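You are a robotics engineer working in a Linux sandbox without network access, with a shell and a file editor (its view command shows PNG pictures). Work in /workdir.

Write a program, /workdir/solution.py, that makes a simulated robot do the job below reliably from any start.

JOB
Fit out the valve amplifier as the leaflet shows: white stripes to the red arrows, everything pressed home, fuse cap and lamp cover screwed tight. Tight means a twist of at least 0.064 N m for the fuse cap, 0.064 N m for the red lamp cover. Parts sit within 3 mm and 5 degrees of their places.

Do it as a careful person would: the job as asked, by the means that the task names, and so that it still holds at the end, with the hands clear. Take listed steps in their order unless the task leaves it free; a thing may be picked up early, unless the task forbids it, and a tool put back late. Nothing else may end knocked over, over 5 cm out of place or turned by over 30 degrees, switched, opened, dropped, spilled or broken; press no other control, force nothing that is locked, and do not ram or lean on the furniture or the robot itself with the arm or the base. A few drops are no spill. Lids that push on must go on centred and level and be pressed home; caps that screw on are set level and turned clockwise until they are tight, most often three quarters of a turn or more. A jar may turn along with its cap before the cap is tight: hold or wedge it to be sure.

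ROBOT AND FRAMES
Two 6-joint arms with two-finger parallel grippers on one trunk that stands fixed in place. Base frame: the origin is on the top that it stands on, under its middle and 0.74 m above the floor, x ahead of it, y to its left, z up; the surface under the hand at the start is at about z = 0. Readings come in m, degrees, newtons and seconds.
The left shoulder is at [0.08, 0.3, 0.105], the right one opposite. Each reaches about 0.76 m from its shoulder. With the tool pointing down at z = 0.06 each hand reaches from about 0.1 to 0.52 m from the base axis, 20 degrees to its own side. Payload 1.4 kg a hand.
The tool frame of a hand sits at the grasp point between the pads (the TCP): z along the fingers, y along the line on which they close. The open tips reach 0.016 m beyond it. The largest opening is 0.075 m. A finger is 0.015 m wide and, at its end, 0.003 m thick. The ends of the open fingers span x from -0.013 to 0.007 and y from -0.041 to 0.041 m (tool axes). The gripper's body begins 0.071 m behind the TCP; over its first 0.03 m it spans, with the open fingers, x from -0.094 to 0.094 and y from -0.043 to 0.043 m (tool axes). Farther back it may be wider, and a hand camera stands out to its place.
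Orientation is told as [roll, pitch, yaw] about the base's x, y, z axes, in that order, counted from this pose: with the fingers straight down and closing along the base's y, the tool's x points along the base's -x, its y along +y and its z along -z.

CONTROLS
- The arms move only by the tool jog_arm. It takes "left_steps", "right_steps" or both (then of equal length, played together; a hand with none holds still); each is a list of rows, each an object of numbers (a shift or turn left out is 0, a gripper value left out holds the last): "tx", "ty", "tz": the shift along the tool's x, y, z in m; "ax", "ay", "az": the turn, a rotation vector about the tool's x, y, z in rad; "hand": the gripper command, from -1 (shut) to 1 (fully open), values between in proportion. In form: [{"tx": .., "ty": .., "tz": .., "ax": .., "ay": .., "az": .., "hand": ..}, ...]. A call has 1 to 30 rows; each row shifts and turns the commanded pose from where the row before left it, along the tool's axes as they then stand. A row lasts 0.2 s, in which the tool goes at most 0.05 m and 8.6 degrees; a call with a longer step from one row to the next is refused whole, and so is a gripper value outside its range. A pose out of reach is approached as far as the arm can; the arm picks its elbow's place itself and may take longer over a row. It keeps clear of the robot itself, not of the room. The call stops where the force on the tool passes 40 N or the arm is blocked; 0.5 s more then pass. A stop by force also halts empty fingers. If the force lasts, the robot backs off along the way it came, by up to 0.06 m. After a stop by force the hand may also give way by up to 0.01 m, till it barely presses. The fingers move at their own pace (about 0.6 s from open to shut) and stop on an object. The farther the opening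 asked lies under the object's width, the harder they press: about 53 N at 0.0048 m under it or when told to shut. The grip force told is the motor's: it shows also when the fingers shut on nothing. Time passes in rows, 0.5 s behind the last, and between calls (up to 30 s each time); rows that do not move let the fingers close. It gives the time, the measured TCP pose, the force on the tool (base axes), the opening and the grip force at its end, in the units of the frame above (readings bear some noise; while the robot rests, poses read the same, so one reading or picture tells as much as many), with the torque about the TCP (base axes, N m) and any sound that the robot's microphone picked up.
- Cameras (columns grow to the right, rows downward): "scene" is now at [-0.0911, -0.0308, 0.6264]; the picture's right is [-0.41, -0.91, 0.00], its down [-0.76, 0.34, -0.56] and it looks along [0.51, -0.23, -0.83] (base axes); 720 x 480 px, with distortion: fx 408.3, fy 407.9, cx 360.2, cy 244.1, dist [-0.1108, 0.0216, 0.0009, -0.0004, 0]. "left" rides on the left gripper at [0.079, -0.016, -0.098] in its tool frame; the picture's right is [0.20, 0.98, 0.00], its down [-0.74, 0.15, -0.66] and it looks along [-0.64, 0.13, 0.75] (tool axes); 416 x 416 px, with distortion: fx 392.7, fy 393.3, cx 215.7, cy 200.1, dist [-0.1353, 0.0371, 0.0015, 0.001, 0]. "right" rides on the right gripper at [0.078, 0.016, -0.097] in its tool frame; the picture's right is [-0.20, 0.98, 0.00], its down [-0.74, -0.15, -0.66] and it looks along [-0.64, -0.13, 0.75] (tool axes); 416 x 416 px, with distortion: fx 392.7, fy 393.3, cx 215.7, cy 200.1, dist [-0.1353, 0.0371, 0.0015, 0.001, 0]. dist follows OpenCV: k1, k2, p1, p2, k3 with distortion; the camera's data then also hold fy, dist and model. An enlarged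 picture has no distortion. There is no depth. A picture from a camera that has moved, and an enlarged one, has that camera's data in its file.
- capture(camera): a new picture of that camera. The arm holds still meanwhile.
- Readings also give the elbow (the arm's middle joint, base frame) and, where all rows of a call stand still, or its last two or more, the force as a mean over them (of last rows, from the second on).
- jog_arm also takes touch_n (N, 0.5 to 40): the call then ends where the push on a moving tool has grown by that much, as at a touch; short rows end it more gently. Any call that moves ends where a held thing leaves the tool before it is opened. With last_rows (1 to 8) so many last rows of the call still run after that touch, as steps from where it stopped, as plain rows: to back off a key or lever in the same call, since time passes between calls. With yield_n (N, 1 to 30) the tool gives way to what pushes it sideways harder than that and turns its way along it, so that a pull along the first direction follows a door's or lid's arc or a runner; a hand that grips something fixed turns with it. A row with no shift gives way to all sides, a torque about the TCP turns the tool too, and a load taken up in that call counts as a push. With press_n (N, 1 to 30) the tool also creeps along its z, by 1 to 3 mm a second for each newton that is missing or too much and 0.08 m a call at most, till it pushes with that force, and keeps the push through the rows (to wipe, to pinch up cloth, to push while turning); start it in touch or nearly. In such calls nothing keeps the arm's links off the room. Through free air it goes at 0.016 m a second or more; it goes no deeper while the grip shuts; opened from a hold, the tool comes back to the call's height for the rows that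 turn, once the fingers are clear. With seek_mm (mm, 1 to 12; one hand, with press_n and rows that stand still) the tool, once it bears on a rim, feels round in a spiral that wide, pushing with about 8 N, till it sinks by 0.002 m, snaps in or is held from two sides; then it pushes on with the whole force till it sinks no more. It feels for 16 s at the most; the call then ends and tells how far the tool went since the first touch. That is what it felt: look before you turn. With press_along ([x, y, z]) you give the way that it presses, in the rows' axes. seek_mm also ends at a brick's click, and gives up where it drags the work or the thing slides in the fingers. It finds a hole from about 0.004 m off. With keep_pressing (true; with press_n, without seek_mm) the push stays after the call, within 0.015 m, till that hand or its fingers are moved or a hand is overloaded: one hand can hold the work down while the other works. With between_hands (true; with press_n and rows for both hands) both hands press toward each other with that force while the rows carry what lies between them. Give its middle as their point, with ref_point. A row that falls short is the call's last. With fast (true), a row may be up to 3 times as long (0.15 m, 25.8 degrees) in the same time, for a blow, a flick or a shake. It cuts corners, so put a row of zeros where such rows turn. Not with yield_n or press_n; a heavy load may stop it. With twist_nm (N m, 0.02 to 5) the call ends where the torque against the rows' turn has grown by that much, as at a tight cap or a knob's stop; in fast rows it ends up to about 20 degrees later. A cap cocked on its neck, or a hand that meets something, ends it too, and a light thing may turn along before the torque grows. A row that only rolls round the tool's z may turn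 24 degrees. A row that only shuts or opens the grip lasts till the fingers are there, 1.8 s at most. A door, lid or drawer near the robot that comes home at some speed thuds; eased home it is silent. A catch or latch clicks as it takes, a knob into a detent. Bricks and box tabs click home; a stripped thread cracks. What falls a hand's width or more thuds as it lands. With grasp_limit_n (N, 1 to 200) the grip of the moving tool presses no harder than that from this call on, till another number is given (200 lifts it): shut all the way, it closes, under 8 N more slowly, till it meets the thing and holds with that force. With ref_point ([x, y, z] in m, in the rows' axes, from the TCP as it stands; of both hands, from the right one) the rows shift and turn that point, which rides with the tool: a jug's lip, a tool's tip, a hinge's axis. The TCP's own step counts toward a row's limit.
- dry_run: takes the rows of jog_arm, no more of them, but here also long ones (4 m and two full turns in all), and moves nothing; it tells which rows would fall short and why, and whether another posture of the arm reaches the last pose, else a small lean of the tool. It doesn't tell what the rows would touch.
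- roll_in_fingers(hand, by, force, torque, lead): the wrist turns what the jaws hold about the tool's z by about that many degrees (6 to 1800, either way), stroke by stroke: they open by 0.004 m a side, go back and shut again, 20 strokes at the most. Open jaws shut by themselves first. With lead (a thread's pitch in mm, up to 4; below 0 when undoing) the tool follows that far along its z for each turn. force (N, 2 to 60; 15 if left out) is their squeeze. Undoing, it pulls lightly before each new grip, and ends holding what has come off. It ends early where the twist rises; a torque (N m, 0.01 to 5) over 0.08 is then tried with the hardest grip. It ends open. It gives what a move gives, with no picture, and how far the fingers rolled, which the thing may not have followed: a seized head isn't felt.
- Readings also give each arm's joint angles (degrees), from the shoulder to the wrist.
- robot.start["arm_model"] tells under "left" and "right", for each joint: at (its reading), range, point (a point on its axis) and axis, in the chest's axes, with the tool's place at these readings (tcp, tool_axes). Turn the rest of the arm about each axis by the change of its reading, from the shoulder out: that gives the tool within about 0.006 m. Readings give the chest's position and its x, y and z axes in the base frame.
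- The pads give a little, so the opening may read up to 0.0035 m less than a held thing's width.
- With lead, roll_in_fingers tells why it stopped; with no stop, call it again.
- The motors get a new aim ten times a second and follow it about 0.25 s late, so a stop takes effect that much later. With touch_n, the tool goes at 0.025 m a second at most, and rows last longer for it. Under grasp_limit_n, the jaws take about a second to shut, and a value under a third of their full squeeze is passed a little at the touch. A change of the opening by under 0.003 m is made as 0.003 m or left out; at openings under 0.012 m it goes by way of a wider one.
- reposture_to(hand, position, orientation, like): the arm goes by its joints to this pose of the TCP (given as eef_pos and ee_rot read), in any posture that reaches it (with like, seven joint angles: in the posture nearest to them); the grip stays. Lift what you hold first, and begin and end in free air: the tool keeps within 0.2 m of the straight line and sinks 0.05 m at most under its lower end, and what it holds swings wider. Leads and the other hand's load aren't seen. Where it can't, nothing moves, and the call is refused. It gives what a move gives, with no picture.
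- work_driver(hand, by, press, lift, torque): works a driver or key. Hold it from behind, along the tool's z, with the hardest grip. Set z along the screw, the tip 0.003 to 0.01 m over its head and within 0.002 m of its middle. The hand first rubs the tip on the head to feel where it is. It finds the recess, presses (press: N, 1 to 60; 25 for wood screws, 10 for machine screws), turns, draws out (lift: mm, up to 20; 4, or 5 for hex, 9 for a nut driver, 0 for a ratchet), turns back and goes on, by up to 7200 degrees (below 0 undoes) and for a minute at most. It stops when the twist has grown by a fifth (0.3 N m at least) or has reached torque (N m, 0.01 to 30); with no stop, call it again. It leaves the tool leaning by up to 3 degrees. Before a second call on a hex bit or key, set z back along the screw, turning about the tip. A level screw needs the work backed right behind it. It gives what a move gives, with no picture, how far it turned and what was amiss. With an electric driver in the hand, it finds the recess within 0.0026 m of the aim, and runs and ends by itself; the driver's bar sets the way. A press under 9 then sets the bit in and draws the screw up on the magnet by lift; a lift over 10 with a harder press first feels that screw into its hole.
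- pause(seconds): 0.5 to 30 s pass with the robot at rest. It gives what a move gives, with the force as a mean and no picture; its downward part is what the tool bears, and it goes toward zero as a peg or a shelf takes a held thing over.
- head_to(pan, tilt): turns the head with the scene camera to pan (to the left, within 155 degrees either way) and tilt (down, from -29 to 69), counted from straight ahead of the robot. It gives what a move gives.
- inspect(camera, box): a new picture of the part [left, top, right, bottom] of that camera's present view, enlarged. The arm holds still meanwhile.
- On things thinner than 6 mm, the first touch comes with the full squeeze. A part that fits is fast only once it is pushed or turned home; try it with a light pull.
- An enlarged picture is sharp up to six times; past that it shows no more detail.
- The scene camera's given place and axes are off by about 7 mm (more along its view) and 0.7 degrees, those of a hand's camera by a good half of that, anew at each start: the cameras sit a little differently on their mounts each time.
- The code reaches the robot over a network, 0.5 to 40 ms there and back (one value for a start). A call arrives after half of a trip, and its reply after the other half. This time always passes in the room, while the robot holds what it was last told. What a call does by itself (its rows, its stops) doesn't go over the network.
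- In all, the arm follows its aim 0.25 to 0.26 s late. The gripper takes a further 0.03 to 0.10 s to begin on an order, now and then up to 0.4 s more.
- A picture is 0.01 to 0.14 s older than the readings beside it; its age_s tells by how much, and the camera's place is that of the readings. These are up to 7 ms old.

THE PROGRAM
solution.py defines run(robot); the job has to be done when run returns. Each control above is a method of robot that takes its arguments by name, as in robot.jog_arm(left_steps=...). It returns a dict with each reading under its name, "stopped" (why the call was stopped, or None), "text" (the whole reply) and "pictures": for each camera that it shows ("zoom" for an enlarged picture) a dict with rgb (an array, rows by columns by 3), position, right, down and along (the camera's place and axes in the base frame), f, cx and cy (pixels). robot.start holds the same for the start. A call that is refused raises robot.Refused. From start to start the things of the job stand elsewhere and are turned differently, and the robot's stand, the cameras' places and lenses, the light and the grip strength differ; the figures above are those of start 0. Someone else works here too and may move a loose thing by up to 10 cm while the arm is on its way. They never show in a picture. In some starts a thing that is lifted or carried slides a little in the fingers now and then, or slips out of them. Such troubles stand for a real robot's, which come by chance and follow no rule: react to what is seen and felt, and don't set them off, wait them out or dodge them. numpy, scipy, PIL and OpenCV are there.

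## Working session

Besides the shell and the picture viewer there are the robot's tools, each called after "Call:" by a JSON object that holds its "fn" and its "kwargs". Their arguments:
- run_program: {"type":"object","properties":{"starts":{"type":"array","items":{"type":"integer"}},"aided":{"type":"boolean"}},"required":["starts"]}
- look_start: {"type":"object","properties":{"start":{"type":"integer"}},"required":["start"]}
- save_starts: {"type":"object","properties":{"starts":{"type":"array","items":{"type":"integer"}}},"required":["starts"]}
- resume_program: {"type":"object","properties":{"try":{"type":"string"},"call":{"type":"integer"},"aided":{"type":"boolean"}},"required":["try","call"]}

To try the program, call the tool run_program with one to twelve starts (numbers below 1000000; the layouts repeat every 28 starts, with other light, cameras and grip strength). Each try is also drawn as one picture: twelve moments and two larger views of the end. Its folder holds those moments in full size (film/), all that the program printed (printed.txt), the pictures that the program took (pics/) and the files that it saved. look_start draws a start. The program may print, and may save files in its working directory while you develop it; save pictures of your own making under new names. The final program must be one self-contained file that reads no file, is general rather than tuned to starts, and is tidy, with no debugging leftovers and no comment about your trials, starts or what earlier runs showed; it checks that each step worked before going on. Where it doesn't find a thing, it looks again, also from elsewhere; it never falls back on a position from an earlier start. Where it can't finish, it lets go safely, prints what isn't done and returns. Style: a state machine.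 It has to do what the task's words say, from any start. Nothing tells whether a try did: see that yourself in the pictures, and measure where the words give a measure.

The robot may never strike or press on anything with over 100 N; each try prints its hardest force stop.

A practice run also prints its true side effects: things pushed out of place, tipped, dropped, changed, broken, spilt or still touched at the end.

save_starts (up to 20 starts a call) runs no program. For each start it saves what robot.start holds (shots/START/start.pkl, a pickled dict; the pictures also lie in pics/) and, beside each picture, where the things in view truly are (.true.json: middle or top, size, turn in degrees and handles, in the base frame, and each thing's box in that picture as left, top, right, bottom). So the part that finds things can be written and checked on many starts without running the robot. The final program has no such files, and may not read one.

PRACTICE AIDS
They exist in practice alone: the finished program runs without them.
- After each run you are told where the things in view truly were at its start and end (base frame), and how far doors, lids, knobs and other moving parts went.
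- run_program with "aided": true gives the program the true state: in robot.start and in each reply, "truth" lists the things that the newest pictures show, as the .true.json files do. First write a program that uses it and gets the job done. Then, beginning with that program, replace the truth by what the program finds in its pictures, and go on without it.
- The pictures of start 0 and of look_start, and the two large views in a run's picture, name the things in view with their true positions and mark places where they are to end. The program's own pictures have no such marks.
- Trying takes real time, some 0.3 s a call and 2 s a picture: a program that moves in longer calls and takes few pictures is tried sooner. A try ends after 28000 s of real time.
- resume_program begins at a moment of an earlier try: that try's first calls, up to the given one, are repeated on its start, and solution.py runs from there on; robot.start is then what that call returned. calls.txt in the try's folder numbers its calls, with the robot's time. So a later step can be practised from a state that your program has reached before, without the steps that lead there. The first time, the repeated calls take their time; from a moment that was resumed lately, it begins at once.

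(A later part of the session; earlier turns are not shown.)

```bash
cd /workdir; cat src/20_calibration.py
```

```text
# ----------------------------------------------------------------------------
# Pictures, and the calibration of arms and cameras against the chassis
# ----------------------------------------------------------------------------

DECK_Z, SOCKET_Z = 0.0555, 0.059
FRONT_SOCKETS = [(-0.002, y) for y in (0.136, 0.074, 0.012, -0.062, -0.124)]
BACK_SOCKETS = [(0.062, y) for y in (0.096, 0.034, -0.032)]
SHAFTS = [(-0.0635, y) for y in (0.150, 0.098, 0.046, -0.006)]
PIN_HOLES = [(0.00875 * np.cos(a), 0.00875 * np.sin(a)) for a in np.arange(22.5, 360, 45) * DEG]
DIAL_DOTS = [(0.017 * np.cos(a), 0.017 * np.sin(a)) for a in np.arange(-120, 121, 30) * DEG]
FINGERTIP = np.array([(5.6, 0.16, 15.2), (-4.7, 0.16, 15.2), (-31.7, 0.16, -12), (5.6, 7.4, -12), (5.6, 2.7, 15.2)]) * MM


class Picture:
    """A picture with its lens and the best known pose of its camera."""

    def __init__(self, camera, data):
        self.camera, self.rgb = camera, np.asarray(data["rgb"])
        self.size = np.array(self.rgb.shape[1::-1])
        self.focal = np.array([data["f"], data.get("fy", data["f"])])
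        self.centre = np.array([data["cx"], data["cy"]])
        self.distortion = np.asarray(data.get("dist", np.zeros(5)), float)
        left, _, right = np.linalg.svd(np.column_stack([data["right"], data["down"], data["along"]]))
        self.told = pose(left @ right, data["position"])
        self.frame = self.told

    def project(self, points, frame=None):
        """Pixels of points; far outside of the picture for points that the camera cannot see."""
        frame = self.frame if frame is None else frame
        local = (np.asarray(points) - frame[:3, 3]) @ frame[:3, :3]
        depth = np.maximum(local[..., 2], 1e-4)
        x, y = local[..., 0] / depth, local[..., 1] / depth
        square = x * x + y * y
        if self.distortion.any():
            k1, k2, p1, p2 = self.distortion[:4]
            gain = 1 + np.minimum(square, 2.5) * (k1 + k2 * np.minimum(square, 2.5))
            x, y = (x * gain + 2 * p1 * x * y + p2 * (square + 2 * x * x),
                    y * gain + 2 * p2 * x * y + p1 * (square + 2 * y * y))
        pixels = np.stack([x, y], -1) * self.focal + self.centre
        return np.where(((local[..., 2] > 0.01) & (square < 3))[..., None], pixels, -1e4)

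    def rays(self, pixels):
        lens = np.array([[self.focal[0], 0, self.centre[0]], [0, self.focal[1], self.centre[1]], [0, 0, 1]])
        flat = cv2.undistortPointsIter(np.reshape(pixels, (-1, 1, 2)).astype(float), lens, self.distortion,
                                       None, None, (cv2.TERM_CRITERIA_COUNT, 20, 0))[:, 0]
        return np.column_stack([flat, np.ones(len(flat))]) @ self.frame[:3, :3].T

    def on_level(self, pixels, z):
        rays = self.rays(pixels)
        return self.frame[:3, 3] + rays * (z - self.frame[2, 3]) / rays[:, 2:]

    def holds(self, pixels, border=1):
        return np.all((pixels >= border) & (pixels <= self.size - 1 - border), -1)

    def scale_at(self, point):
        """Metres for each pixel at that point."""
        return np.linalg.norm(point - self.frame[:3, 3], axis=-1) / self.focal[0]


def sample(image, pixels):
    """Image values at an array of pixels, interpolated."""
    flat = pixels.reshape(-1, 2).astype(np.float32)
    width = 1024
    padded = np.pad(flat, ((0, width - len(flat) % width), (0, 0))).reshape(-1, width, 2)
    values = cv2.remap(image, padded, None, cv2.INTER_LINEAR, borderMode=cv2.BORDER_REPLICATE)
    return values.reshape((-1,) + image.shape[2:])[:len(flat)].reshape(pixels.shape[:-1] + image.shape[2:])


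def level_grid(x_range, y_range, z, step):
    x, y = np.meshgrid(np.arange(*x_range, step), np.arange(*y_range, step), indexing="ij")
    return np.stack([x, y, np.full(x.shape, z)], -1)


def peak_of(scores):
    """Best score and its place between the cells, or None where that lies on the border."""
    i, j = np.unravel_index(np.argmax(scores), scores.shape)
    if not (0 < i < scores.shape[0] - 1 and 0 < j < scores.shape[1] - 1):
        return None
    place = []
    for k, (a, b, c) in ((i, scores[i - 1:i + 2, j]), (j, scores[i, j - 1:j + 2])):
        place.append(k + 0.5 * (a - c) / min(a - 2 * b + c, -1e-9))
    return scores[i, j], np.array(place)


def pattern(half, step, ground, discs):
    """A square drawing of discs, each given as x, y, radius and shade."""
    cells = np.arange(-round(half / step), round(half / step) + 1) * step
    drawing = np.full((len(cells), len(cells)), ground, np.float32)
    for x, y, radius, shade in discs:
        cover = np.clip((radius - np.hypot(cells[:, None] - x, cells - y)) / (1.5 * step) + 0.5, 0, 1)
        drawing += (cover * (shade - drawing)).astype(np.float32)
    return drawing


def find_pattern(picture, grey, frame, centre, drawing, step, reach, least):
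    """The pixel at which a flat pattern shows that is expected round a point of the frame."""
    cells = np.arange(-(len(drawing) // 2 + round(reach / step)), len(drawing) // 2 + round(reach / step) + 1) * step
    grid = np.stack(np.broadcast_arrays(cells[:, None], cells, 0.0), -1) + centre
    pixels = picture.project(apply(frame, grid))
    patch = sample(grey, pixels)
    found = peak_of(cv2.matchTemplate(patch, drawing, cv2.TM_CCOEFF_NORMED))
    if found is None or found[0] < least or patch.std() < 6:
        return None
    pixel = picture.project(apply(frame, centre + np.append(found[1] - round(reach / step), 0) * step))
    return pixel if picture.holds(pixel, 0.6 * step * len(drawing) / 2 / picture.scale_at(apply(frame, centre))) else None


def chassis_marks(picture, chassis, screens, reach=None):
    """Points of the chassis and their pixels: whole sockets and dials within a reach, else single holes and dots."""
    grey = picture.rgb.min(2).astype(np.float32)
    if reach:
        step = 0.0006
        socket = pattern(0.019, step, 0.5, [(0, 0, 0.0158, 1), (0, 0, 0.0042, 0), (-0.004, 0, 0.002, 0)]
                         + [(x, y, 0.0014, 0.1) for x, y in PIN_HOLES])
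        dial = cv2.GaussianBlur(pattern(0.019, step, 0, [(x, y, 0.0014, 1) for x, y in DIAL_DOTS]), (0, 0), 1)
        wanted = [((x, y, SOCKET_Z), socket, 0.7) for x, y in FRONT_SOCKETS + BACK_SOCKETS]
        wanted += [((x, y, DECK_Z), dial, 0.45) for x, y in SHAFTS]
    else:
        step, reach = 0.0003, 0.0018
        hole = cv2.GaussianBlur(pattern(0.0027, step, 1, [(0, 0, 0.0014, 0)]), (0, 0), 1)
        dot = cv2.GaussianBlur(pattern(0.003, step, 0, [(0, 0, 0.001, 1)]), (0, 0), 1.3)
        wanted = [((x + u, y + v, SOCKET_Z), hole, 0.8) for x, y in FRONT_SOCKETS + BACK_SOCKETS for u, v in PIN_HOLES]
        wanted += [((x + u, y + v, DECK_Z), dot, 0.8) for x, y in SHAFTS for u, v in DIAL_DOTS]
    points, pixels = [], []
    eye, places = picture.frame[:3, 3], apply(chassis, [centre for centre, _, _ in wanted]) + 0.002 * UP
    shows = (unit(eye - places)[:, 2] > 0.2) & picture.holds(picture.project(places), 0) & ~screens.hide(eye, places)
    for centre, drawing, least in itertools.compress(wanted, shows):
        pixel = find_pattern(picture, grey, chassis, np.array(centre), drawing, step, reach, least)
        if pixel is not None:
            points.append(centre)
            pixels.append(pixel)
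    return np.reshape(points, (-1, 3)), np.reshape(pixels, (-1, 2))


class Calibration:
    """A Kalman filter over the chassis' pose, the cameras' mounts and the errors of the joints.

    Each camera also has a passing error that is forgotten as its joints move on, so that
    the latest look at the chassis counts most while the arm stays near that posture.
    """

    PASSING = {"scene": np.array([3e-4] * 3 + [0.03 * DEG] * 3), "arm": np.array([0.1, 0.06, 0.06, 0.12, 0.14, 0.1]) * DEG}
    MOUNT_SPREAD = [0.003, 0.003, 0.008] + [0.35 * DEG] * 3

    def __init__(self, start):
        blocks = {"chassis": ([0, 0, 0], [0.02, 0.02, 0.05]), "rack": ([0, 0, 0], [0, 0, 0]),
                  "scene mount": ([0] * 6, [0.005, 0.005, 0.015] + [0.6 * DEG] * 3),
                  "scene passing": ([0] * 6, self.PASSING["scene"])}
        self.nominal_mount, self.joints, self.play = {}, {}, {}
        for side in SIDES:
            blocks[side + " mount"] = ([0] * 6, self.MOUNT_SPREAD)
            blocks[side + " zero"] = ([0] * 6, np.array([0.7, 0.7, 0.7, 1.5, 1.5, 2.5]) * DEG)
            blocks[side + " flex"] = (np.array([0, 0.03, 0.03, 0.3, 0.3, 0]) * DEG, np.array([0, 0.05, 0.05, 0.3, 0.3, 0]) * DEG)
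            blocks[side + " play"] = (np.array([0.12, 0.03, 0.02, 0.02, 0.05, 0.04]) * DEG,
                                      np.array([0.06, 0.02, 0.02, 0.04, 0.05, 0.05]) * DEG)
            blocks[side + " sag"] = (np.array([0, 0, 0, 0.11, 0.15, 0]) * DEG, np.array([0, 0, 0, 0.1, 0.1, 0]) * DEG)
            blocks[side + " passing"] = ([0] * 6, self.PASSING["arm"])
            tool = read_tool(start, side)
            self.nominal_mount[side] = inverse(tool) @ Picture(side, start["pictures"][side]).told
            self.joints[side], self.play[side] = joints_for(side, tool), np.zeros(6)
        ends = np.cumsum([len(mean) for mean, _ in blocks.values()])
        self.at = {name: np.arange(end - len(blocks[name][0]), end) for name, end in zip(blocks, ends)}
        self.state = np.concatenate([mean for mean, _ in blocks.values()]).astype(float)
        self.covariance = np.diag(np.concatenate([spread for _, spread in blocks.values()]) ** 2 + 1e-14)

    @property
    def chassis(self):
        return flat_pose(*self.state[self.at["chassis"]])

    def forget(self, block, kept, spread):
        index = self.at[block]
        self.state[index] *= kept
        gain = np.ones(len(self.state))
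        gain[index] = kept
        self.covariance *= np.outer(gain, gain)
        self.covariance[index, index] += (1 - np.square(kept)) * np.square(spread)

    def place_chassis(self, x, y, yaw):
        self.forget("chassis", 0.0, [0.015, 0.015, 0.04])
        self.state[self.at["chassis"]] = x, y, yaw

    def head_moved(self):
        self.forget("scene passing", 0.0, self.PASSING["scene"])

    def arm_moved(self, side, joints):
        change = joints - self.joints[side]
        self.joints[side] = joints
        self.play[side] = np.clip(self.play[side] - change / (0.15 * DEG), -1, 1)
        self.forget(side + " passing", np.exp(-abs(change) / (12 * DEG)), self.PASSING["arm"])

    def joint_errors(self, side, torques, state=None):
        state = self.state if state is None else state
        zero, flex, play, sag, passing = (state[self.at[f"{side} {name}"]] for name in ("zero", "flex", "play", "sag", "passing"))
        return zero + flex * torques + play * self.play[side] + sag * np.tanh(torques / 0.1) + passing

    def true_joints(self, side, read):
        return read + self.joint_errors(side, gravity_torques(side, read))

    def read_joints(self, side, true):
        rough = true - self.joint_errors(side, gravity_torques(side, true))
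        return true - self.joint_errors(side, gravity_torques(side, rough))

    def mount(self, side, state=None):
        state = self.state if state is None else state
        return self.nominal_mount[side] @ from_step(state[self.at[side + " mount"]])

    def camera_model(self, picture):
        """The camera's true pose as a function of the filter's state."""
        side = picture.camera
        if side == "scene":
            return lambda state: picture.told @ from_step(state[self.at["scene mount"]] + state[self.at["scene passing"]])
        read = joints_for(side, picture.told @ inverse(self.nominal_mount[side]))
        torques = gravity_torques(side, read)
        return lambda state: tool_pose(side, read + self.joint_errors(side, torques, state)) @ self.mount(side, state)

    def locate(self, picture):
        picture.frame = self.camera_model(picture)(self.state)

    def fitted(self, picture, camera, points, pixels, noise):
        """State, covariance and pixel misses after taking in where points show; camera gives its pose among them for a state."""
        used = np.concatenate([index for name, index in self.at.items() if name.startswith((picture.camera, "chassis", "rack"))])
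        state, weights = self.state.copy(), np.ones(len(points))
        for turn in range(4):
            frame = camera(state)
            if turn < 2:
                moves = np.zeros((6, len(state)))
                moves[:, used] = step_between(frame, np.array([camera(state + 1e-5 * e) for e in np.eye(len(state))[used]])).T / 1e-5
            expected, pixel_slopes = slopes(lambda step: picture.project(points, frame @ from_step(step)), np.zeros(6))
            misses = np.linalg.norm(pixels - expected, axis=1)
            if turn:
                weights = 1 / (1 + (misses / (2.5 * noise)) ** 2) ** 2
            scale = (np.sqrt(weights) / noise)[:, None]
            rows, triangle = np.linalg.qr((pixel_slopes * scale[..., None]).reshape(-1, 6))
            measure = triangle @ moves
            gain = np.linalg.solve(measure @ self.covariance @ measure.T + np.eye(len(measure)), measure @ self.covariance).T
            state = self.state + gain @ (rows.T @ ((pixels - expected) * scale).ravel() + measure @ (state - self.state))
        covariance = self.covariance - gain @ measure @ self.covariance
        return state, (covariance + covariance.T) / 2, misses

    def take_in(self, picture, screens, reach=None):
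        """Refines the calibration from a picture of the chassis; returns how many marks agree."""
        camera = self.camera_model(picture)

        def over_chassis(state):
            return inverse(flat_pose(*state[self.at["chassis"]])) @ camera(state)

        self.locate(picture)
        chassis, count = self.chassis, 0
        scale = picture.scale_at(chassis[:3, 3] + UP * DECK_Z)
        for search in ([reach, 0.004] if reach else []):
            points, pixels = chassis_marks(picture, chassis, screens, search)
            if len(points) < 2:
                break
            state = self.fitted(picture, over_chassis, points, pixels, max(0.0008 / scale, 0.5))[0]
            picture.frame, chassis = camera(state), flat_pose(*state[self.at["chassis"]])
        points, pixels = chassis_marks(picture, chassis, screens)
        if len(points) >= 5:
            noise = max(0.00015 / scale, 0.35)
            state, covariance, misses = self.fitted(picture, over_chassis, points, pixels, noise)
            count = int(np.sum(misses < 2.5 * noise))
            if count >= max(5, 0.6 * len(points)):
                self.state, self.covariance = state, covariance
            else:
                count = 0
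        self.locate(picture)
        return count

    def take_in_rack(self, picture, rack, holes, pixels, doubt):
        """Refines the calibration and the rack's pose, which may be off by the doubt, from its holes; None if they disagree."""
        camera, noise = self.camera_model(picture), max(0.0003 / picture.scale_at(rack[:3, 3]), 0.5)
        self.forget("rack", 0.0, [doubt, doubt, doubt / 0.15])
        self.forget(picture.camera + " passing", 0.9, 8 * self.PASSING["scene" if picture.camera == "scene" else "arm"])

        def moved(state):
            return rack @ flat_pose(*state[self.at["rack"]])

        state, covariance, misses = self.fitted(picture, lambda state: inverse(moved(state)) @ camera(state), holes, pixels, noise)
        if np.median(misses) > 3 * noise:
            return None
        self.state, self.covariance = state, covariance
        self.locate(picture)
        return moved(state)

    def take_in_fingertips(self, pictures, opening):
        """Refines a hand camera's mount from the open fingers, which are dark in all of its pictures."""
        lens, side, half, reach = pictures[0], pictures[0].camera, 26, 14
        shade = np.minimum(np.max([picture.rgb.max(2) for picture in pictures], 0), 110).astype(np.float32)
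        state, covariance = self.state, self.covariance
        for _ in range(2):
            tips, pixels = [], []
            for outline in ((FINGERTIP + (0, opening / 2, 0)) * (1, sign, 1) for sign in (-1, 1)):
                corners = lens.project(outline, self.mount(side, state))
                centre = np.round(corners[0] + (0, 15))
                drawing = np.full((8 * (2 * half + 1),) * 2, 255, np.uint8)
                cv2.fillPoly(drawing, [np.round(8 * (corners - centre + half) + 3.5).astype(np.int32)], 0)
                drawing = cv2.resize(drawing, None, fx=1 / 8, fy=1 / 8, interpolation=cv2.INTER_AREA).astype(np.float32)
                patch = cv2.getRectSubPix(shade, (2 * (half + reach) + 1,) * 2, tuple(centre))
                found = peak_of(cv2.matchTemplate(patch, drawing, cv2.TM_CCOEFF_NORMED))
                if found and found[0] > 0.85:
                    tips.append(outline[0])
                    pixels.append(corners[0] + found[1][::-1] - reach)
            if len(tips) < 2:
                return False
            state, covariance, _ = self.fitted(lens, functools.partial(self.mount, side), np.array(tips), np.array(pixels), 0.6)
        self.state, self.covariance = state, covariance
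        return True

    def take_in_level(self, picture, point, level):
        """Refines the calibration from a point that is known to lie at a level; returns the change of the camera's pose."""
        camera, before = self.camera_model(picture), inverse(picture.frame)
        height, measure = slopes(lambda state: apply(camera(state) @ before, point)[2], self.state)
        gain = self.covariance @ measure / (measure @ self.covariance @ measure + 0.0015 ** 2)
        self.state = self.state + gain * np.clip(level - height, -0.005, 0.005)
        self.covariance = self.covariance - np.outer(gain, measure @ self.covariance)
        self.locate(picture)
        return picture.frame @ before

    def fix_chassis(self):
        """From now on the chassis is where it is now thought to be, and all else is told against it."""
        index = self.at["chassis"]
        shared = self.covariance[:, index]
        self.covariance = self.covariance - shared @ np.linalg.solve(shared[index], shared.T) + 1e-14 * np.eye(len(self.state))


def read_tool(reply, side):
    turn = Rotation.from_euler("xyz", reply[side + "_ee_rot"], degrees=True).as_matrix()
    return pose(turn @ TOOL_DOWN, reply[side + "_eef_pos"])


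def find_chassis(picture):
    """The chassis' x, y and yaw from its eight white sockets in a wide picture, or None."""
    step = 0.003
    grid = level_grid((0.0, 0.8), (-0.8, 0.8), SOCKET_Z, step)
    pixels = picture.project(grid)
    grey = sample(picture.rgb.min(2).astype(np.float32), pixels) * picture.holds(pixels)
    socket = pattern(0.024, step, 0.5, [(0, 0, 0.0158, 1), (0, 0, 0.005, 0.4)])
    match = cv2.matchTemplate(np.pad(grey.astype(np.float32), len(socket) // 2), socket, cv2.TM_CCOEFF_NORMED)
    match = cv2.dilate(np.clip(np.nan_to_num(match), 0, 1), np.ones((2, 2))) ** 2
    best = (0.0, None)
    for yaw in np.arange(-45, 45.1, 1.5) * DEG:
        offsets = np.round(np.array(FRONT_SOCKETS + BACK_SOCKETS) @ axis_turn(2, yaw)[:2, :2].T / step).astype(int)
        total = sum(np.roll(match, -offset, (0, 1)) for offset in offsets)
        cell = np.unravel_index(np.argmax(total), total.shape)
        best = max(best, (total[cell], (*grid[cell][:2], yaw)), key=lambda entry: entry[0])
    return best[1] if best[0] > 2.5 else None
```

```bash
cd /workdir; cat src/70_plan.py
```

```text
# ----------------------------------------------------------------------------
# Planning how a part gets to its seat, by way of rests where it is gripped anew
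# ----------------------------------------------------------------------------

PARK = np.array([0, -45, 100, 20, 90, 0]) * DEG
SPINS = 24
SPIN_STEP = 2 * np.pi / SPINS
LEANS = np.array([0] + [sign * lean for lean in (8, 16, 24, 32, 40, 45, 50, 55, 60, 68, 79, 90, 105, 120) for sign in (1, -1)]) * DEG
FINGER_ROOM, LEAST_GAP, LEAST_MARGIN, HOVER = 0.005, 0.003, 3 * DEG, 0.035
HOPELESS, ARC_STEP = 20.0, 8 * DEG
DECK_RESTS = [(-0.066, -0.045), (0.03, 0.155), (0.0, -0.168)]
RACK_RESTS = [(-0.062, 0.0), (0.062, 0.0)]
TRAY_RESTS = [(x, y) for x in (-0.045, 0.02, 0.085) for y in (-0.04, 0.04)]


@functools.cache
def grasps_of(kind):
    """The ways to hold a part: for each the side, the opening and the tool's pose in the part's frame.

    The fingers close across the axis. With no lean they point down along it; the hand's camera is on the x side.
    """
    heights, solids, grasps = np.linspace(0, kind.length, 100), Part(kind, pose()).solids(), []
    for height, lean in itertools.product(np.array(kind.holds) * MM, LEANS):
        bite = np.clip(kind.radius_at(height) - 0.006, 0.002, 0.006)
        tool = pose(axis_turn(1, lean) @ np.diag([1, -1, -1]), (0, 0, height)) @ pose(place=(0, 0, bite - TIP_Z))
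        x, _, z = apply(inverse(tool), heights[:, None] * UP).T
        radius = kind.radius_at(heights[(z < TIP_Z) & (z > -0.04) & (x < FINGER_EDGE_X) & (x > finger_back(z))]).max()
        for side in SIDES:
            palm = hand_spheres(side, 0)
            palm = palm[palm[:, 2] < -0.06]
            if radius < kind.radius_at(height) + 0.0012 and gaps(solids, apply(tool, palm[:, :3]), palm[:, 3], floor=False) > 0.006:
                grasps.append((side, 2 * (kind.radius + FINGER_ROOM), tool))
    return grasps


def margins(calibration, side, joints):
    return joint_margin(joints - calibration.joint_errors(side, np.zeros(6)))


def empty_hand(side, opening, solids):
    """A router for the open hand while the other arm is parked."""
    return Router(side, solids + idle_arm(other_side(side), PARK), hand_spheres(side, opening))


def room_for(calibration, router, tools):
    """The gap round the arm at tool poses; -1 where it does not reach."""
    joints = joints_for(router.side, tools)
    good = margins(calibration, router.side, joints) > LEAST_MARGIN / 2
    room = np.full(good.shape, -1.0)
    room[good] = router.gaps(joints[good])
    return room


def way_off(calibration, router, tool, length):
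    """The shift, between the fingers, by which the tool best gets clear from a pose, and the least gap on that way."""
    back, inward = -tool[:3, 2], unit((arm_root(router.side) - tool[:3, 3]) * (1, 1, 0))
    ways = np.array([back, back + 0.5 * UP, back + 2 * UP, UP, UP + 0.5 * inward, back + UP + inward, back + 0.5 * inward, back + 2 * inward])
    ways = length * unit(ways - np.outer(ways @ tool[:3, 1], tool[:3, 1]))
    shares = np.array([0.15, 0.4, 0.7, 1.0])
    room = room_for(calibration, router, shifted(tool, ways[:, None] * shares[:, None]))
    best = np.argmax(np.minimum(room, 0.002 + 0.01 * shares).sum(1) + 3 * np.minimum(room.min(1), 0.003) - 0.0002 * np.arange(len(ways)))
    return ways[best], room[best].min()


def way_from(calibration, bench, part, side, opening, tool):
    """The same for the open hand, so far that it is well clear of the part."""
    router, hand = empty_hand(side, opening, bench.obstacles([part]) + part.solids()), hand_spheres(side, opening)
    way = None
    for length in (HOVER, 0.05, 0.065, 0.08):
        longer, room = way_off(calibration, router, tool, length)
        if way is not None and room < 0:
            break
        way = longer
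        if gaps(part.solids(), apply(shifted(tool, way), hand[:, :3]), hand[:, 3], floor=False) > 0.009:
            break
    return way, room


@dataclass(eq=False)
class Rest:
    """A pose in which a part may be, but for its spin, and how far it has to be lifted from there."""

    frame: np.ndarray
    lift: float = 0.02
    cost: float = 0.0


class Hole(Rest):
    """A rest in the rack, which a valve finds as it does a seat."""

    rim = RACK_TOP - 0.002
    ledges, play, slide, slant = (rim,), 0.0008, 0.0065, 20 * DEG


@dataclass
class Pick:
    """How a part is taken: the open hand comes to the tool pose from that pose shifted by the way."""

    cost: float
    side: str
    opening: float
    tool: np.ndarray
    way: np.ndarray


def rest_of(part):
    """The rest in which a part is, and its spin there."""
    if part.stands:
        return Rest(part.frame, max(part.depth + 0.007, 0.02)), 0
    frame = along_axis(part.frame[:3, 2], part.frame[:3, 3])
    return Rest(frame), round(heading((inverse(frame) @ part.frame)[:3, 0]) / SPIN_STEP)


def free_rests(bench, part, solids):
    """Places where a part can be put down: lying on the mat, standing on something flat, or in the rack."""
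    kind, spots = part.kind, level_grid((0.1, 0.56), (-0.8, 0.7), 0.0, 0.025).reshape(-1, 3)
    spots = spots[on_mat(bench.chassis, spots, 0.08)]
    room = np.min([gaps(solids, spots[:, None] + height * UP, 0.0, floor=False) for height in (0.003, 0.03)], 0)
    reach = np.min([abs(np.linalg.norm(spots - arm_root(side) * (1, 1, 0), axis=1) - 0.3) for side in SIDES], 0)
    merit, rests = np.where((room > min(kind.length / 2 + 0.012, FAR - 0.001)) & (reach < 0.2), room - 0.1 * reach, -np.inf), []
    for _ in range(14):
        spot = spots[np.argmax(merit)]
        if np.isinf(merit.max()):
            break
        merit[np.linalg.norm(spots - spot, axis=1) < 0.08] = -np.inf
        feet, axes = bench.laid(kind, np.tile(spot, (12, 1)), heading(circle(12)))
        rests += [Rest(along_axis(axis, foot), cost=0.2) for foot, axis in zip(feet, axes)]
        if kind.radius > 0.004 and not kind.stripe:
            rests.append(Rest(pose(place=spot), cost=0.1))
    raised = [Hole(bench.rack @ flat_pose(*hole, 0, RACK_FOOT), 0.032, 0.3) for hole in RACK_HOLES if kind.stripe]
    for frame, top, places in ((bench.chassis, DECK_Z, DECK_RESTS), (bench.rack, RACK_TOP, RACK_RESTS), (bench.tray, TRAY_TOP, TRAY_RESTS)):
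        raised += [Rest(frame @ flat_pose(*place, 0, top), cost=0.3) for place in places if 0.006 < kind.radius < 0.012]
    above = [rest.frame[:3, 3] + (rest.lift - 0.02 + kind.radius + 0.012) * UP for rest in raised]
    return rests + list(itertools.compress(raised, gaps(solids, np.reshape(above, (-1, 1, 3)), kind.radius, floor=False) > 0.006))


def crowding(gap):
    return 0.8 * np.clip(1.3 - gap / 0.01, 0, 1) ** 2 + 0.15 * np.clip(1 - gap / 0.03, 0, 1)


class Reaches:
    """All the ways in which an arm can hold a part at some rests; the fields are arrays of equal length."""

    def __init__(self, calibration, solids, part, rests, grasps, slant=0.15):
        frames, lifts = np.reshape([rest.frame for rest in rests], (-1, 4, 4)), np.array([rest.lift for rest in rests])
        holds = spun(np.arange(SPINS) * SPIN_STEP)[:, None] @ np.array([tool for _, _, tool in grasps])
        upward = np.einsum("ri,sgij->rsgj", frames[:, 2, :3], holds[..., :3, 1:3])
        level = (upward[..., 1] < -0.45) & (abs(upward[..., 0]) < slant)
        cameras = np.array([tool @ calibration.mount(side) for side, _, tool in grasps])[:, :3, 3]
        end_on, rows = abs(unit(cameras - UP * part.kind.length / 2)[:, 2]) > END_ON, []
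        for side, opening in sorted({grasp[:2] for grasp in grasps}):
            rest, spin, grasp = np.nonzero(level & [grasp[:2] == (side, opening) for grasp in grasps])
            tools = frames[rest] @ holds[spin, grasp]
            joints, above = (joints_for(side, shifted(tools, share * lifts[rest, None] * UP)) for share in (0, 1))
            margin = np.minimum(margins(calibration, side, joints), margins(calibration, side, above))
            good, router = np.flatnonzero(margin > LEAST_MARGIN), empty_hand(side, opening, solids)
            for batch in np.array_split(good, 1 + len(good) // 400):
                gap = router.gaps(joints[batch])
                cost = crowding(gap) + 0.2 * np.clip(1 - margin[batch] / (15 * DEG), 0, 1) + 0.25 * (1 + tools[batch, 2, 2])
                cost += abs(tools[batch, 2, 1]) + 0.3 * end_on[grasp[batch]] + part.dislike(side, joints[batch])
                rows.append(np.column_stack([rest[batch], spin[batch], grasp[batch], cost, joints[batch]])[gap > LEAST_GAP])
        table = np.concatenate(rows)
        self.rest, self.spin, self.grasp = table[:, :3].T.astype(int)
        self.cost, self.joints = table[:, 3], table[:, 4:]

    def least(self, rows, count, values):
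        """For each row and spin, the least of these ways' costs added to a table's values at the opposite spin."""
        best = np.full((count, SPINS), np.inf)
        np.minimum.at(best, rows, self.cost[:, None] + np.take_along_axis(values, (self.spin[:, None] - np.arange(SPINS)) % SPINS, 1))
        return best


def detour(posture, joints):
    """The cost of getting from where the arm is; it makes a new plan keep to the last one."""
    return 0.3 * np.tanh(sweep(posture, joints) / 8)


class TightSpot:
    """The search for some hold on a part that is too far away or too close to other things for the plain ones.

    A hold is given by the tool's three angles, the height on the part, how far the fingertips pass
    its axis, where across the pads that lies, how much the way in is steeper than the tool, and how
    much nearer one finger comes to the part than the other.
    """

    def __init__(self, calibration, solids, part, side, posture, haste):
        self.calibration, self.part, self.side, self.posture, self.haste = calibration, part, side, posture, haste
        kind, self.router = part.kind, empty_hand(side, 0.0, solids)
        self.low = np.array([-75 * DEG, -60 * DEG, -np.pi, 0.018 if kind.stripe else 0.003, 0.0015, -0.01, 0.0, -kind.radius / 4])
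        self.high = np.array([75 * DEG, 60 * DEG, np.pi, kind.length - 0.004, 0.008, 0.004, 1.5, kind.radius / 4])
        heights = np.union1d(kind.heights, np.linspace(0, kind.length, 9))[:, None, None]
        self.skin = apply(part.frame, (heights * UP + kind.radius_at(heights) * circle(12)).reshape(-1, 3))
        self.shut = hand_spheres(side, 0.0)
        self.parting = hand_spheres(side, 1.0) - self.shut

    def holds(self, values):
        """Tool poses, openings and ways in."""
        pitch, slant, roll, height, bite, across, steeper, aside = np.clip(values, self.low, self.high).T
        turn = axis_turn(2, heading(self.part.middle - arm_root(self.side))) @ axis_turn(1, pitch) @ axis_turn(0, slant)
        pad = np.column_stack([np.maximum(across, finger_back(TIP_Z - bite) + 0.003), 0 * bite, TIP_Z - bite])
        tools = pose(turn @ axis_turn(2, roll) @ TOOL_DOWN, self.part.point(height)) @ pose(place=-pad)
        x, y, z = np.moveaxis(apply(inverse(tools), self.skin), -1, 0)
        between = (z < TIP_Z + 0.006) & (x < FINGER_EDGE_X + 0.006) & (x > finger_back(z) - 0.006)
        half = np.maximum(np.where(between, abs(y), 0).max(1), self.part.kind.radius_at(height))
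        return shifted(tools, aside[:, None] * tools[:, :3, 1]), 2 * (half + 0.0035), HOVER * unit(steeper[:, None] * UP - tools[:, :3, 2])

    def rate(self, values):
        """How good holds are, and their least gaps."""
        tools, openings, ways = self.holds(values)
        skew = np.arcsin(np.minimum(abs(tools[:, :3, 1] @ self.part.frame[:3, 2]), 1))
        path = joints_for(self.side, shifted(tools, np.array([0, 0.5, 1])[:, None, None] * ways))
        good = (margins(self.calibration, self.side, path).min(0) > LEAST_MARGIN) & (openings < FULL_OPENING)
        good &= (skew < 25 * DEG) | (self.part.kind.length < 0.03)
        palm, room = self.shut[self.shut[:, 2] < -0.06], np.full(len(values), -1.0)
        if good.any():
            self.router.on_tool = self.shut + self.parting * openings[good, None, None]
            room[good] = np.min([self.router.gaps(joints[good]) for joints in path]
                                + [gaps(self.part.solids(), apply(tools[good], palm[:, :3]), palm[:, 3], floor=False)], 0)
        merit = np.minimum(room, 0.007) + 0.8 * np.clip(values[:, 4], 0, 0.005) - 0.007 * np.minimum(skew, 100 * DEG - skew)
        bother = 0.01 * self.haste * detour(self.posture, path[2]) + 0.003 * self.part.dislike(self.side, path[0])
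        bother -= 0.3 * np.minimum(own_arm_gaps(self.side, path[0]), 0)
        lean = np.arccos(np.clip(-tools[:, :3, 2] @ self.part.frame[:3, 2], -1, 1))
        if self.part.kind.length < 0.05:
            bother += 0.004 * np.clip(lean - 50 * DEG, 0, 50 * DEG) + 0.1 * abs(values[:, 3] - self.part.kind.holds[-1] * MM)
        return merit - np.nan_to_num(bother) - 0.002 * abs(tools[:, 2, 1]) - 0.6 * abs(values[:, 7]), room

    def picks(self):
        """Some good holds that differ from one another; after setbacks, a light brush against other things is put up with."""
        values = np.random.default_rng(self.part.setbacks).uniform(self.low, self.high, (6000, len(self.low)))
        least = 0.0005 - 0.001 * min(self.part.setbacks, 3)
        merits, found = self.rate(values)[0], []
        spread = (self.high - self.low) * (0.06, 0.06, 0.025, 0.15, 0.2, 0.2, 0.2, 0.2)
        while len(found) < 6 and merits.max() > -0.5:
            seed = values[np.argmax(merits)]
            merits[np.linalg.norm(values[:, :3] - seed[:3], axis=1) < 0.5] = -1
            found.append(seed + climb(lambda offsets, _: self.rate(seed + offsets)[0], spread, 8, 64))
        holds = zip(*self.rate(np.array(found)), *self.holds(np.array(found))) if found else ()
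        return [Pick(HOPELESS / 2 - 100 * merit, self.side, opening, tool, way) for merit, room, tool, opening, way in holds if room > least]


class Plan:
    """What it costs to bring a part to one of some seats, from each rest and each grasp, at each spin of its stripe.

    Rests keep clear of the later solids, which are those of the parts still to be seated.
    """

    def __init__(self, calibration, bench, part, seats, later):
        self.calibration, self.bench, self.part, self.seats, self.later = calibration, bench, part, seats, later
        kind, solids = part.kind, bench.obstacles([part]) + later
        self.grasps = grasps_of(kind)
        self.rests = free_rests(bench, part, solids)
        between = Reaches(calibration, solids, part, self.rests, self.grasps)
        self.to_seat = np.full((len(self.grasps), SPINS), np.inf)
        ways = self.seat_ways(self.grasps)
        np.minimum.at(self.to_seat, (ways.grasp, ways.spin), ways.cost)
        if not kind.stripe:
            self.to_seat[:] = self.to_seat.min(1, keepdims=True)
        self.by_rest = np.full(self.to_seat.shape, np.inf)
        for _ in range(4):
            onward = between.least(between.rest, len(self.rests), np.minimum(self.to_seat, self.by_rest)[between.grasp])
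            self.from_rest = np.minimum(onward, HOPELESS) + np.array([1 + rest.cost for rest in self.rests])[:, None]
            self.by_rest = between.least(between.grasp, len(self.grasps), self.from_rest[between.rest])

    def seat_ways(self, grasps):
        kind = self.part.kind
        rests = [Rest(seat.frame(self.bench.chassis), seat.lift) for seat in self.seats]
        ways = Reaches(self.calibration, self.bench.obstacles([self.part]), self.part, rests, grasps)
        lean = np.array([np.arctan2(-tool[0, 2], -tool[2, 2]) for _, _, tool in grasps])[ways.grasp]
        ways.cost += 4 * (abs(lean - 12 * DEG) / (45 * DEG)) ** 2
        foot = apply(inverse(np.array([tool @ self.calibration.mount(side) for side, _, tool in grasps])), [(0, 0, -self.seats[0].view)])[:, 0]
        ways.cost += 6 * np.maximum(-foot[:, 1] / foot[:, 2] - 0.36, 0)[ways.grasp]
        if kind.stripe:
            turn = abs(wrap(ways.spin * SPIN_STEP))
            ways.cost += np.where((turn < 50 * DEG) & (lean > -20 * DEG), 0.3 * turn, np.inf)
        return ways

    def pick(self, may_seat, rig, haste=1):
        """How the part is best taken from where it is, or None; the more haste, the nearer to where the arms stand."""
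        rest, spin = rest_of(self.part)
        solids, postures = self.bench.obstacles([self.part]), {side: rig.joints(side) for side in SIDES}
        ways = Reaches(self.calibration, solids, self.part, [rest], self.grasps, 0.3)
        facing = abs(wrap(np.arange(SPINS) * SPIN_STEP)) < 1.5 * SPIN_STEP
        direct = may_seat & (facing | self.part.stripe_seen | (not self.part.kind.stripe))
        onward = np.minimum(np.where(direct, self.to_seat, np.inf), self.by_rest)
        now = np.array([postures[side] for side, _, _ in self.grasps])[ways.grasp]
        costs = ways.cost + onward[ways.grasp, (ways.spin - spin) % SPINS] + haste * detour(now, ways.joints)
        for index in np.argsort(costs)[:min(25, np.sum(costs < HOPELESS))]:
            side, opening, _ = self.grasps[ways.grasp[index]]
            tool = tool_pose(side, ways.joints[index])
            way, room = way_from(self.calibration, self.bench, self.part, side, opening, tool)
            if room > 0.002 and rig.would_reach(side, tool):
                return Pick(costs[index], side, opening, tool, way)
        picks = [pick for side in SIDES for pick in TightSpot(self.calibration, solids, self.part, side, postures[side], haste).picks()]
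        return next((pick for pick in sorted(picks, key=lambda pick: pick.cost) if rig.would_reach(pick.side, pick.tool)), None)

    def puts(self, side, opening, grip, may_seat, may_rack):
        """The seats and rests for a part that is held so, best first, each with the part's pose there."""
        spin = heading(inverse(grip)[:3, 1]) + np.pi / 2
        whole, choices = round(spin / SPIN_STEP), []
        if may_seat:
            turn = whole * SPIN_STEP if self.part.kind.stripe else spin
            ways = self.seat_ways([(side, opening, spun(-turn) @ inverse(grip))])
            costs = np.where((ways.spin == whole % SPINS) | (not self.part.kind.stripe), ways.cost, np.inf)
            choices += [(cost, self.seats[rest], self.seats[rest].frame(self.bench.chassis) @ spun(at * SPIN_STEP - turn))
                        for cost, rest, at in zip(costs, ways.rest, ways.spin)]
        solids = self.bench.obstacles([self.part])
        router = empty_hand(side, opening, solids)
        for rests, later in ((self.rests, self.later), (self.rests, []), (self.tipped_rests(), [])):
            ways = Reaches(self.calibration, solids + later, self.part, rests, [(side, opening, spun(-spin) @ inverse(grip))], 0.75)
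            costs = ways.cost + (self.from_rest[ways.rest, (ways.spin - whole) % SPINS] if rests is self.rests else 0)
            choices += [(cost, rests[rest], rests[rest].frame @ spun(at * SPIN_STEP - spin))
                        for cost, rest, at in zip(costs, ways.rest, ways.spin) if may_rack or not isinstance(rests[rest], Hole)]
            for cost, place, frame in sorted((choice for choice in choices if np.isfinite(choice[0])), key=lambda choice: choice[0])[:40]:
                column = shifted(frame @ inverse(grip), np.linspace(0, place.lift, 5)[:, None] * UP)
                if room_for(self.calibration, router, column).min() > 0.001:
                    yield place, frame
            choices = []

    def tipped_rests(self):
        """Poses on the mat from which the part falls over into a rest, for a hold that allows nothing better."""
        rests = []
        for rest, tip in itertools.product(self.rests, (-50 * DEG, -25 * DEG, 25 * DEG, 50 * DEG)):
            if abs(rest.frame[2, 2]) < 0.8 and (abs(tip) < 30 * DEG or self.part.kind.length < 0.05):
                frame = rest.frame @ pose(axis_turn(1, tip))
                middle = apply(rest.frame, UP * self.part.kind.length / 2) - apply(frame, UP * self.part.kind.length / 2)
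                rests.append(Rest(shifted(frame, np.append(middle[:2], 0.0015 - Part(self.part.kind, frame).corners()[:, 2].min()))))
        return rests


def pressing_hold(calibration, bench, part):
    """How the fingertips best come down on the top of a part in its seat; or None."""
    kind = part.kind
    opening = 2 * (kind.radius_at(kind.length - 0.003) - 0.0045)
    tools = pose(axis_turn(1, LEANS[:11]) @ np.diag([1, -1, -1]), kind.length * UP) @ pose(place=-TIP_Z * UP)
    grasps = [(side, opening, tool) for side in SIDES for tool in tools]
    ways = Reaches(calibration, bench.obstacles([part]), part, [Rest(part.frame, 0.01)], grasps)
    costs = ways.cost + 6 * (np.tile(LEANS[:11], 2)[ways.grasp] - 8 * DEG) ** 2
    for index in np.argsort(costs)[:25]:
        side = grasps[ways.grasp[index]][0]
        tool = tool_pose(side, ways.joints[index])
        way, room = way_from(calibration, bench, part, side, opening, shifted(tool, 0.004 * UP))
        if room > 0.002:
            return Pick(costs[index], side, opening, tool, way)
    return None


def turning_hold(calibration, bench, part):
    """The hold on a cap in which it can be turned farthest, and the tool's poses clockwise from there; or None for both."""
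    spins, holds = -np.arange(0, 2 * np.pi - 0.01, ARC_STEP), []
    for side, opening, grasp in grasps_of(part.kind):
        tools = pose(place=part.frame[:3, 3]) @ spun(spins) @ grasp
        room = room_for(calibration, empty_hand(side, opening, bench.obstacles([part])), tools)
        joints = joints_for(side, tools)
        free = (room > 0.004) & (sweep(joints, np.roll(joints, 1, 0)) < 3) & (grasp[2, 2] < -0.6)
        for first in np.flatnonzero(free):
            arc = (first + np.arange(min(np.argmin(np.roll(free, -first)), 20))) % len(spins)
            if len(arc) > 3:
                cost = 20 / len(arc) + crowding(room[arc].min()) + 3 * (1 + grasp[2, 2]) + part.dislike(side, joints[first])
                holds.append((cost, side, opening, tools[arc]))
    for cost, side, opening, tools in sorted(holds, key=lambda hold: hold[0])[:25]:
        way, room = way_from(calibration, bench, part, side, opening, tools[0])
        if room > 0.002:
            return Pick(cost, side, opening, tools[0], way), tools
    return None, None
```

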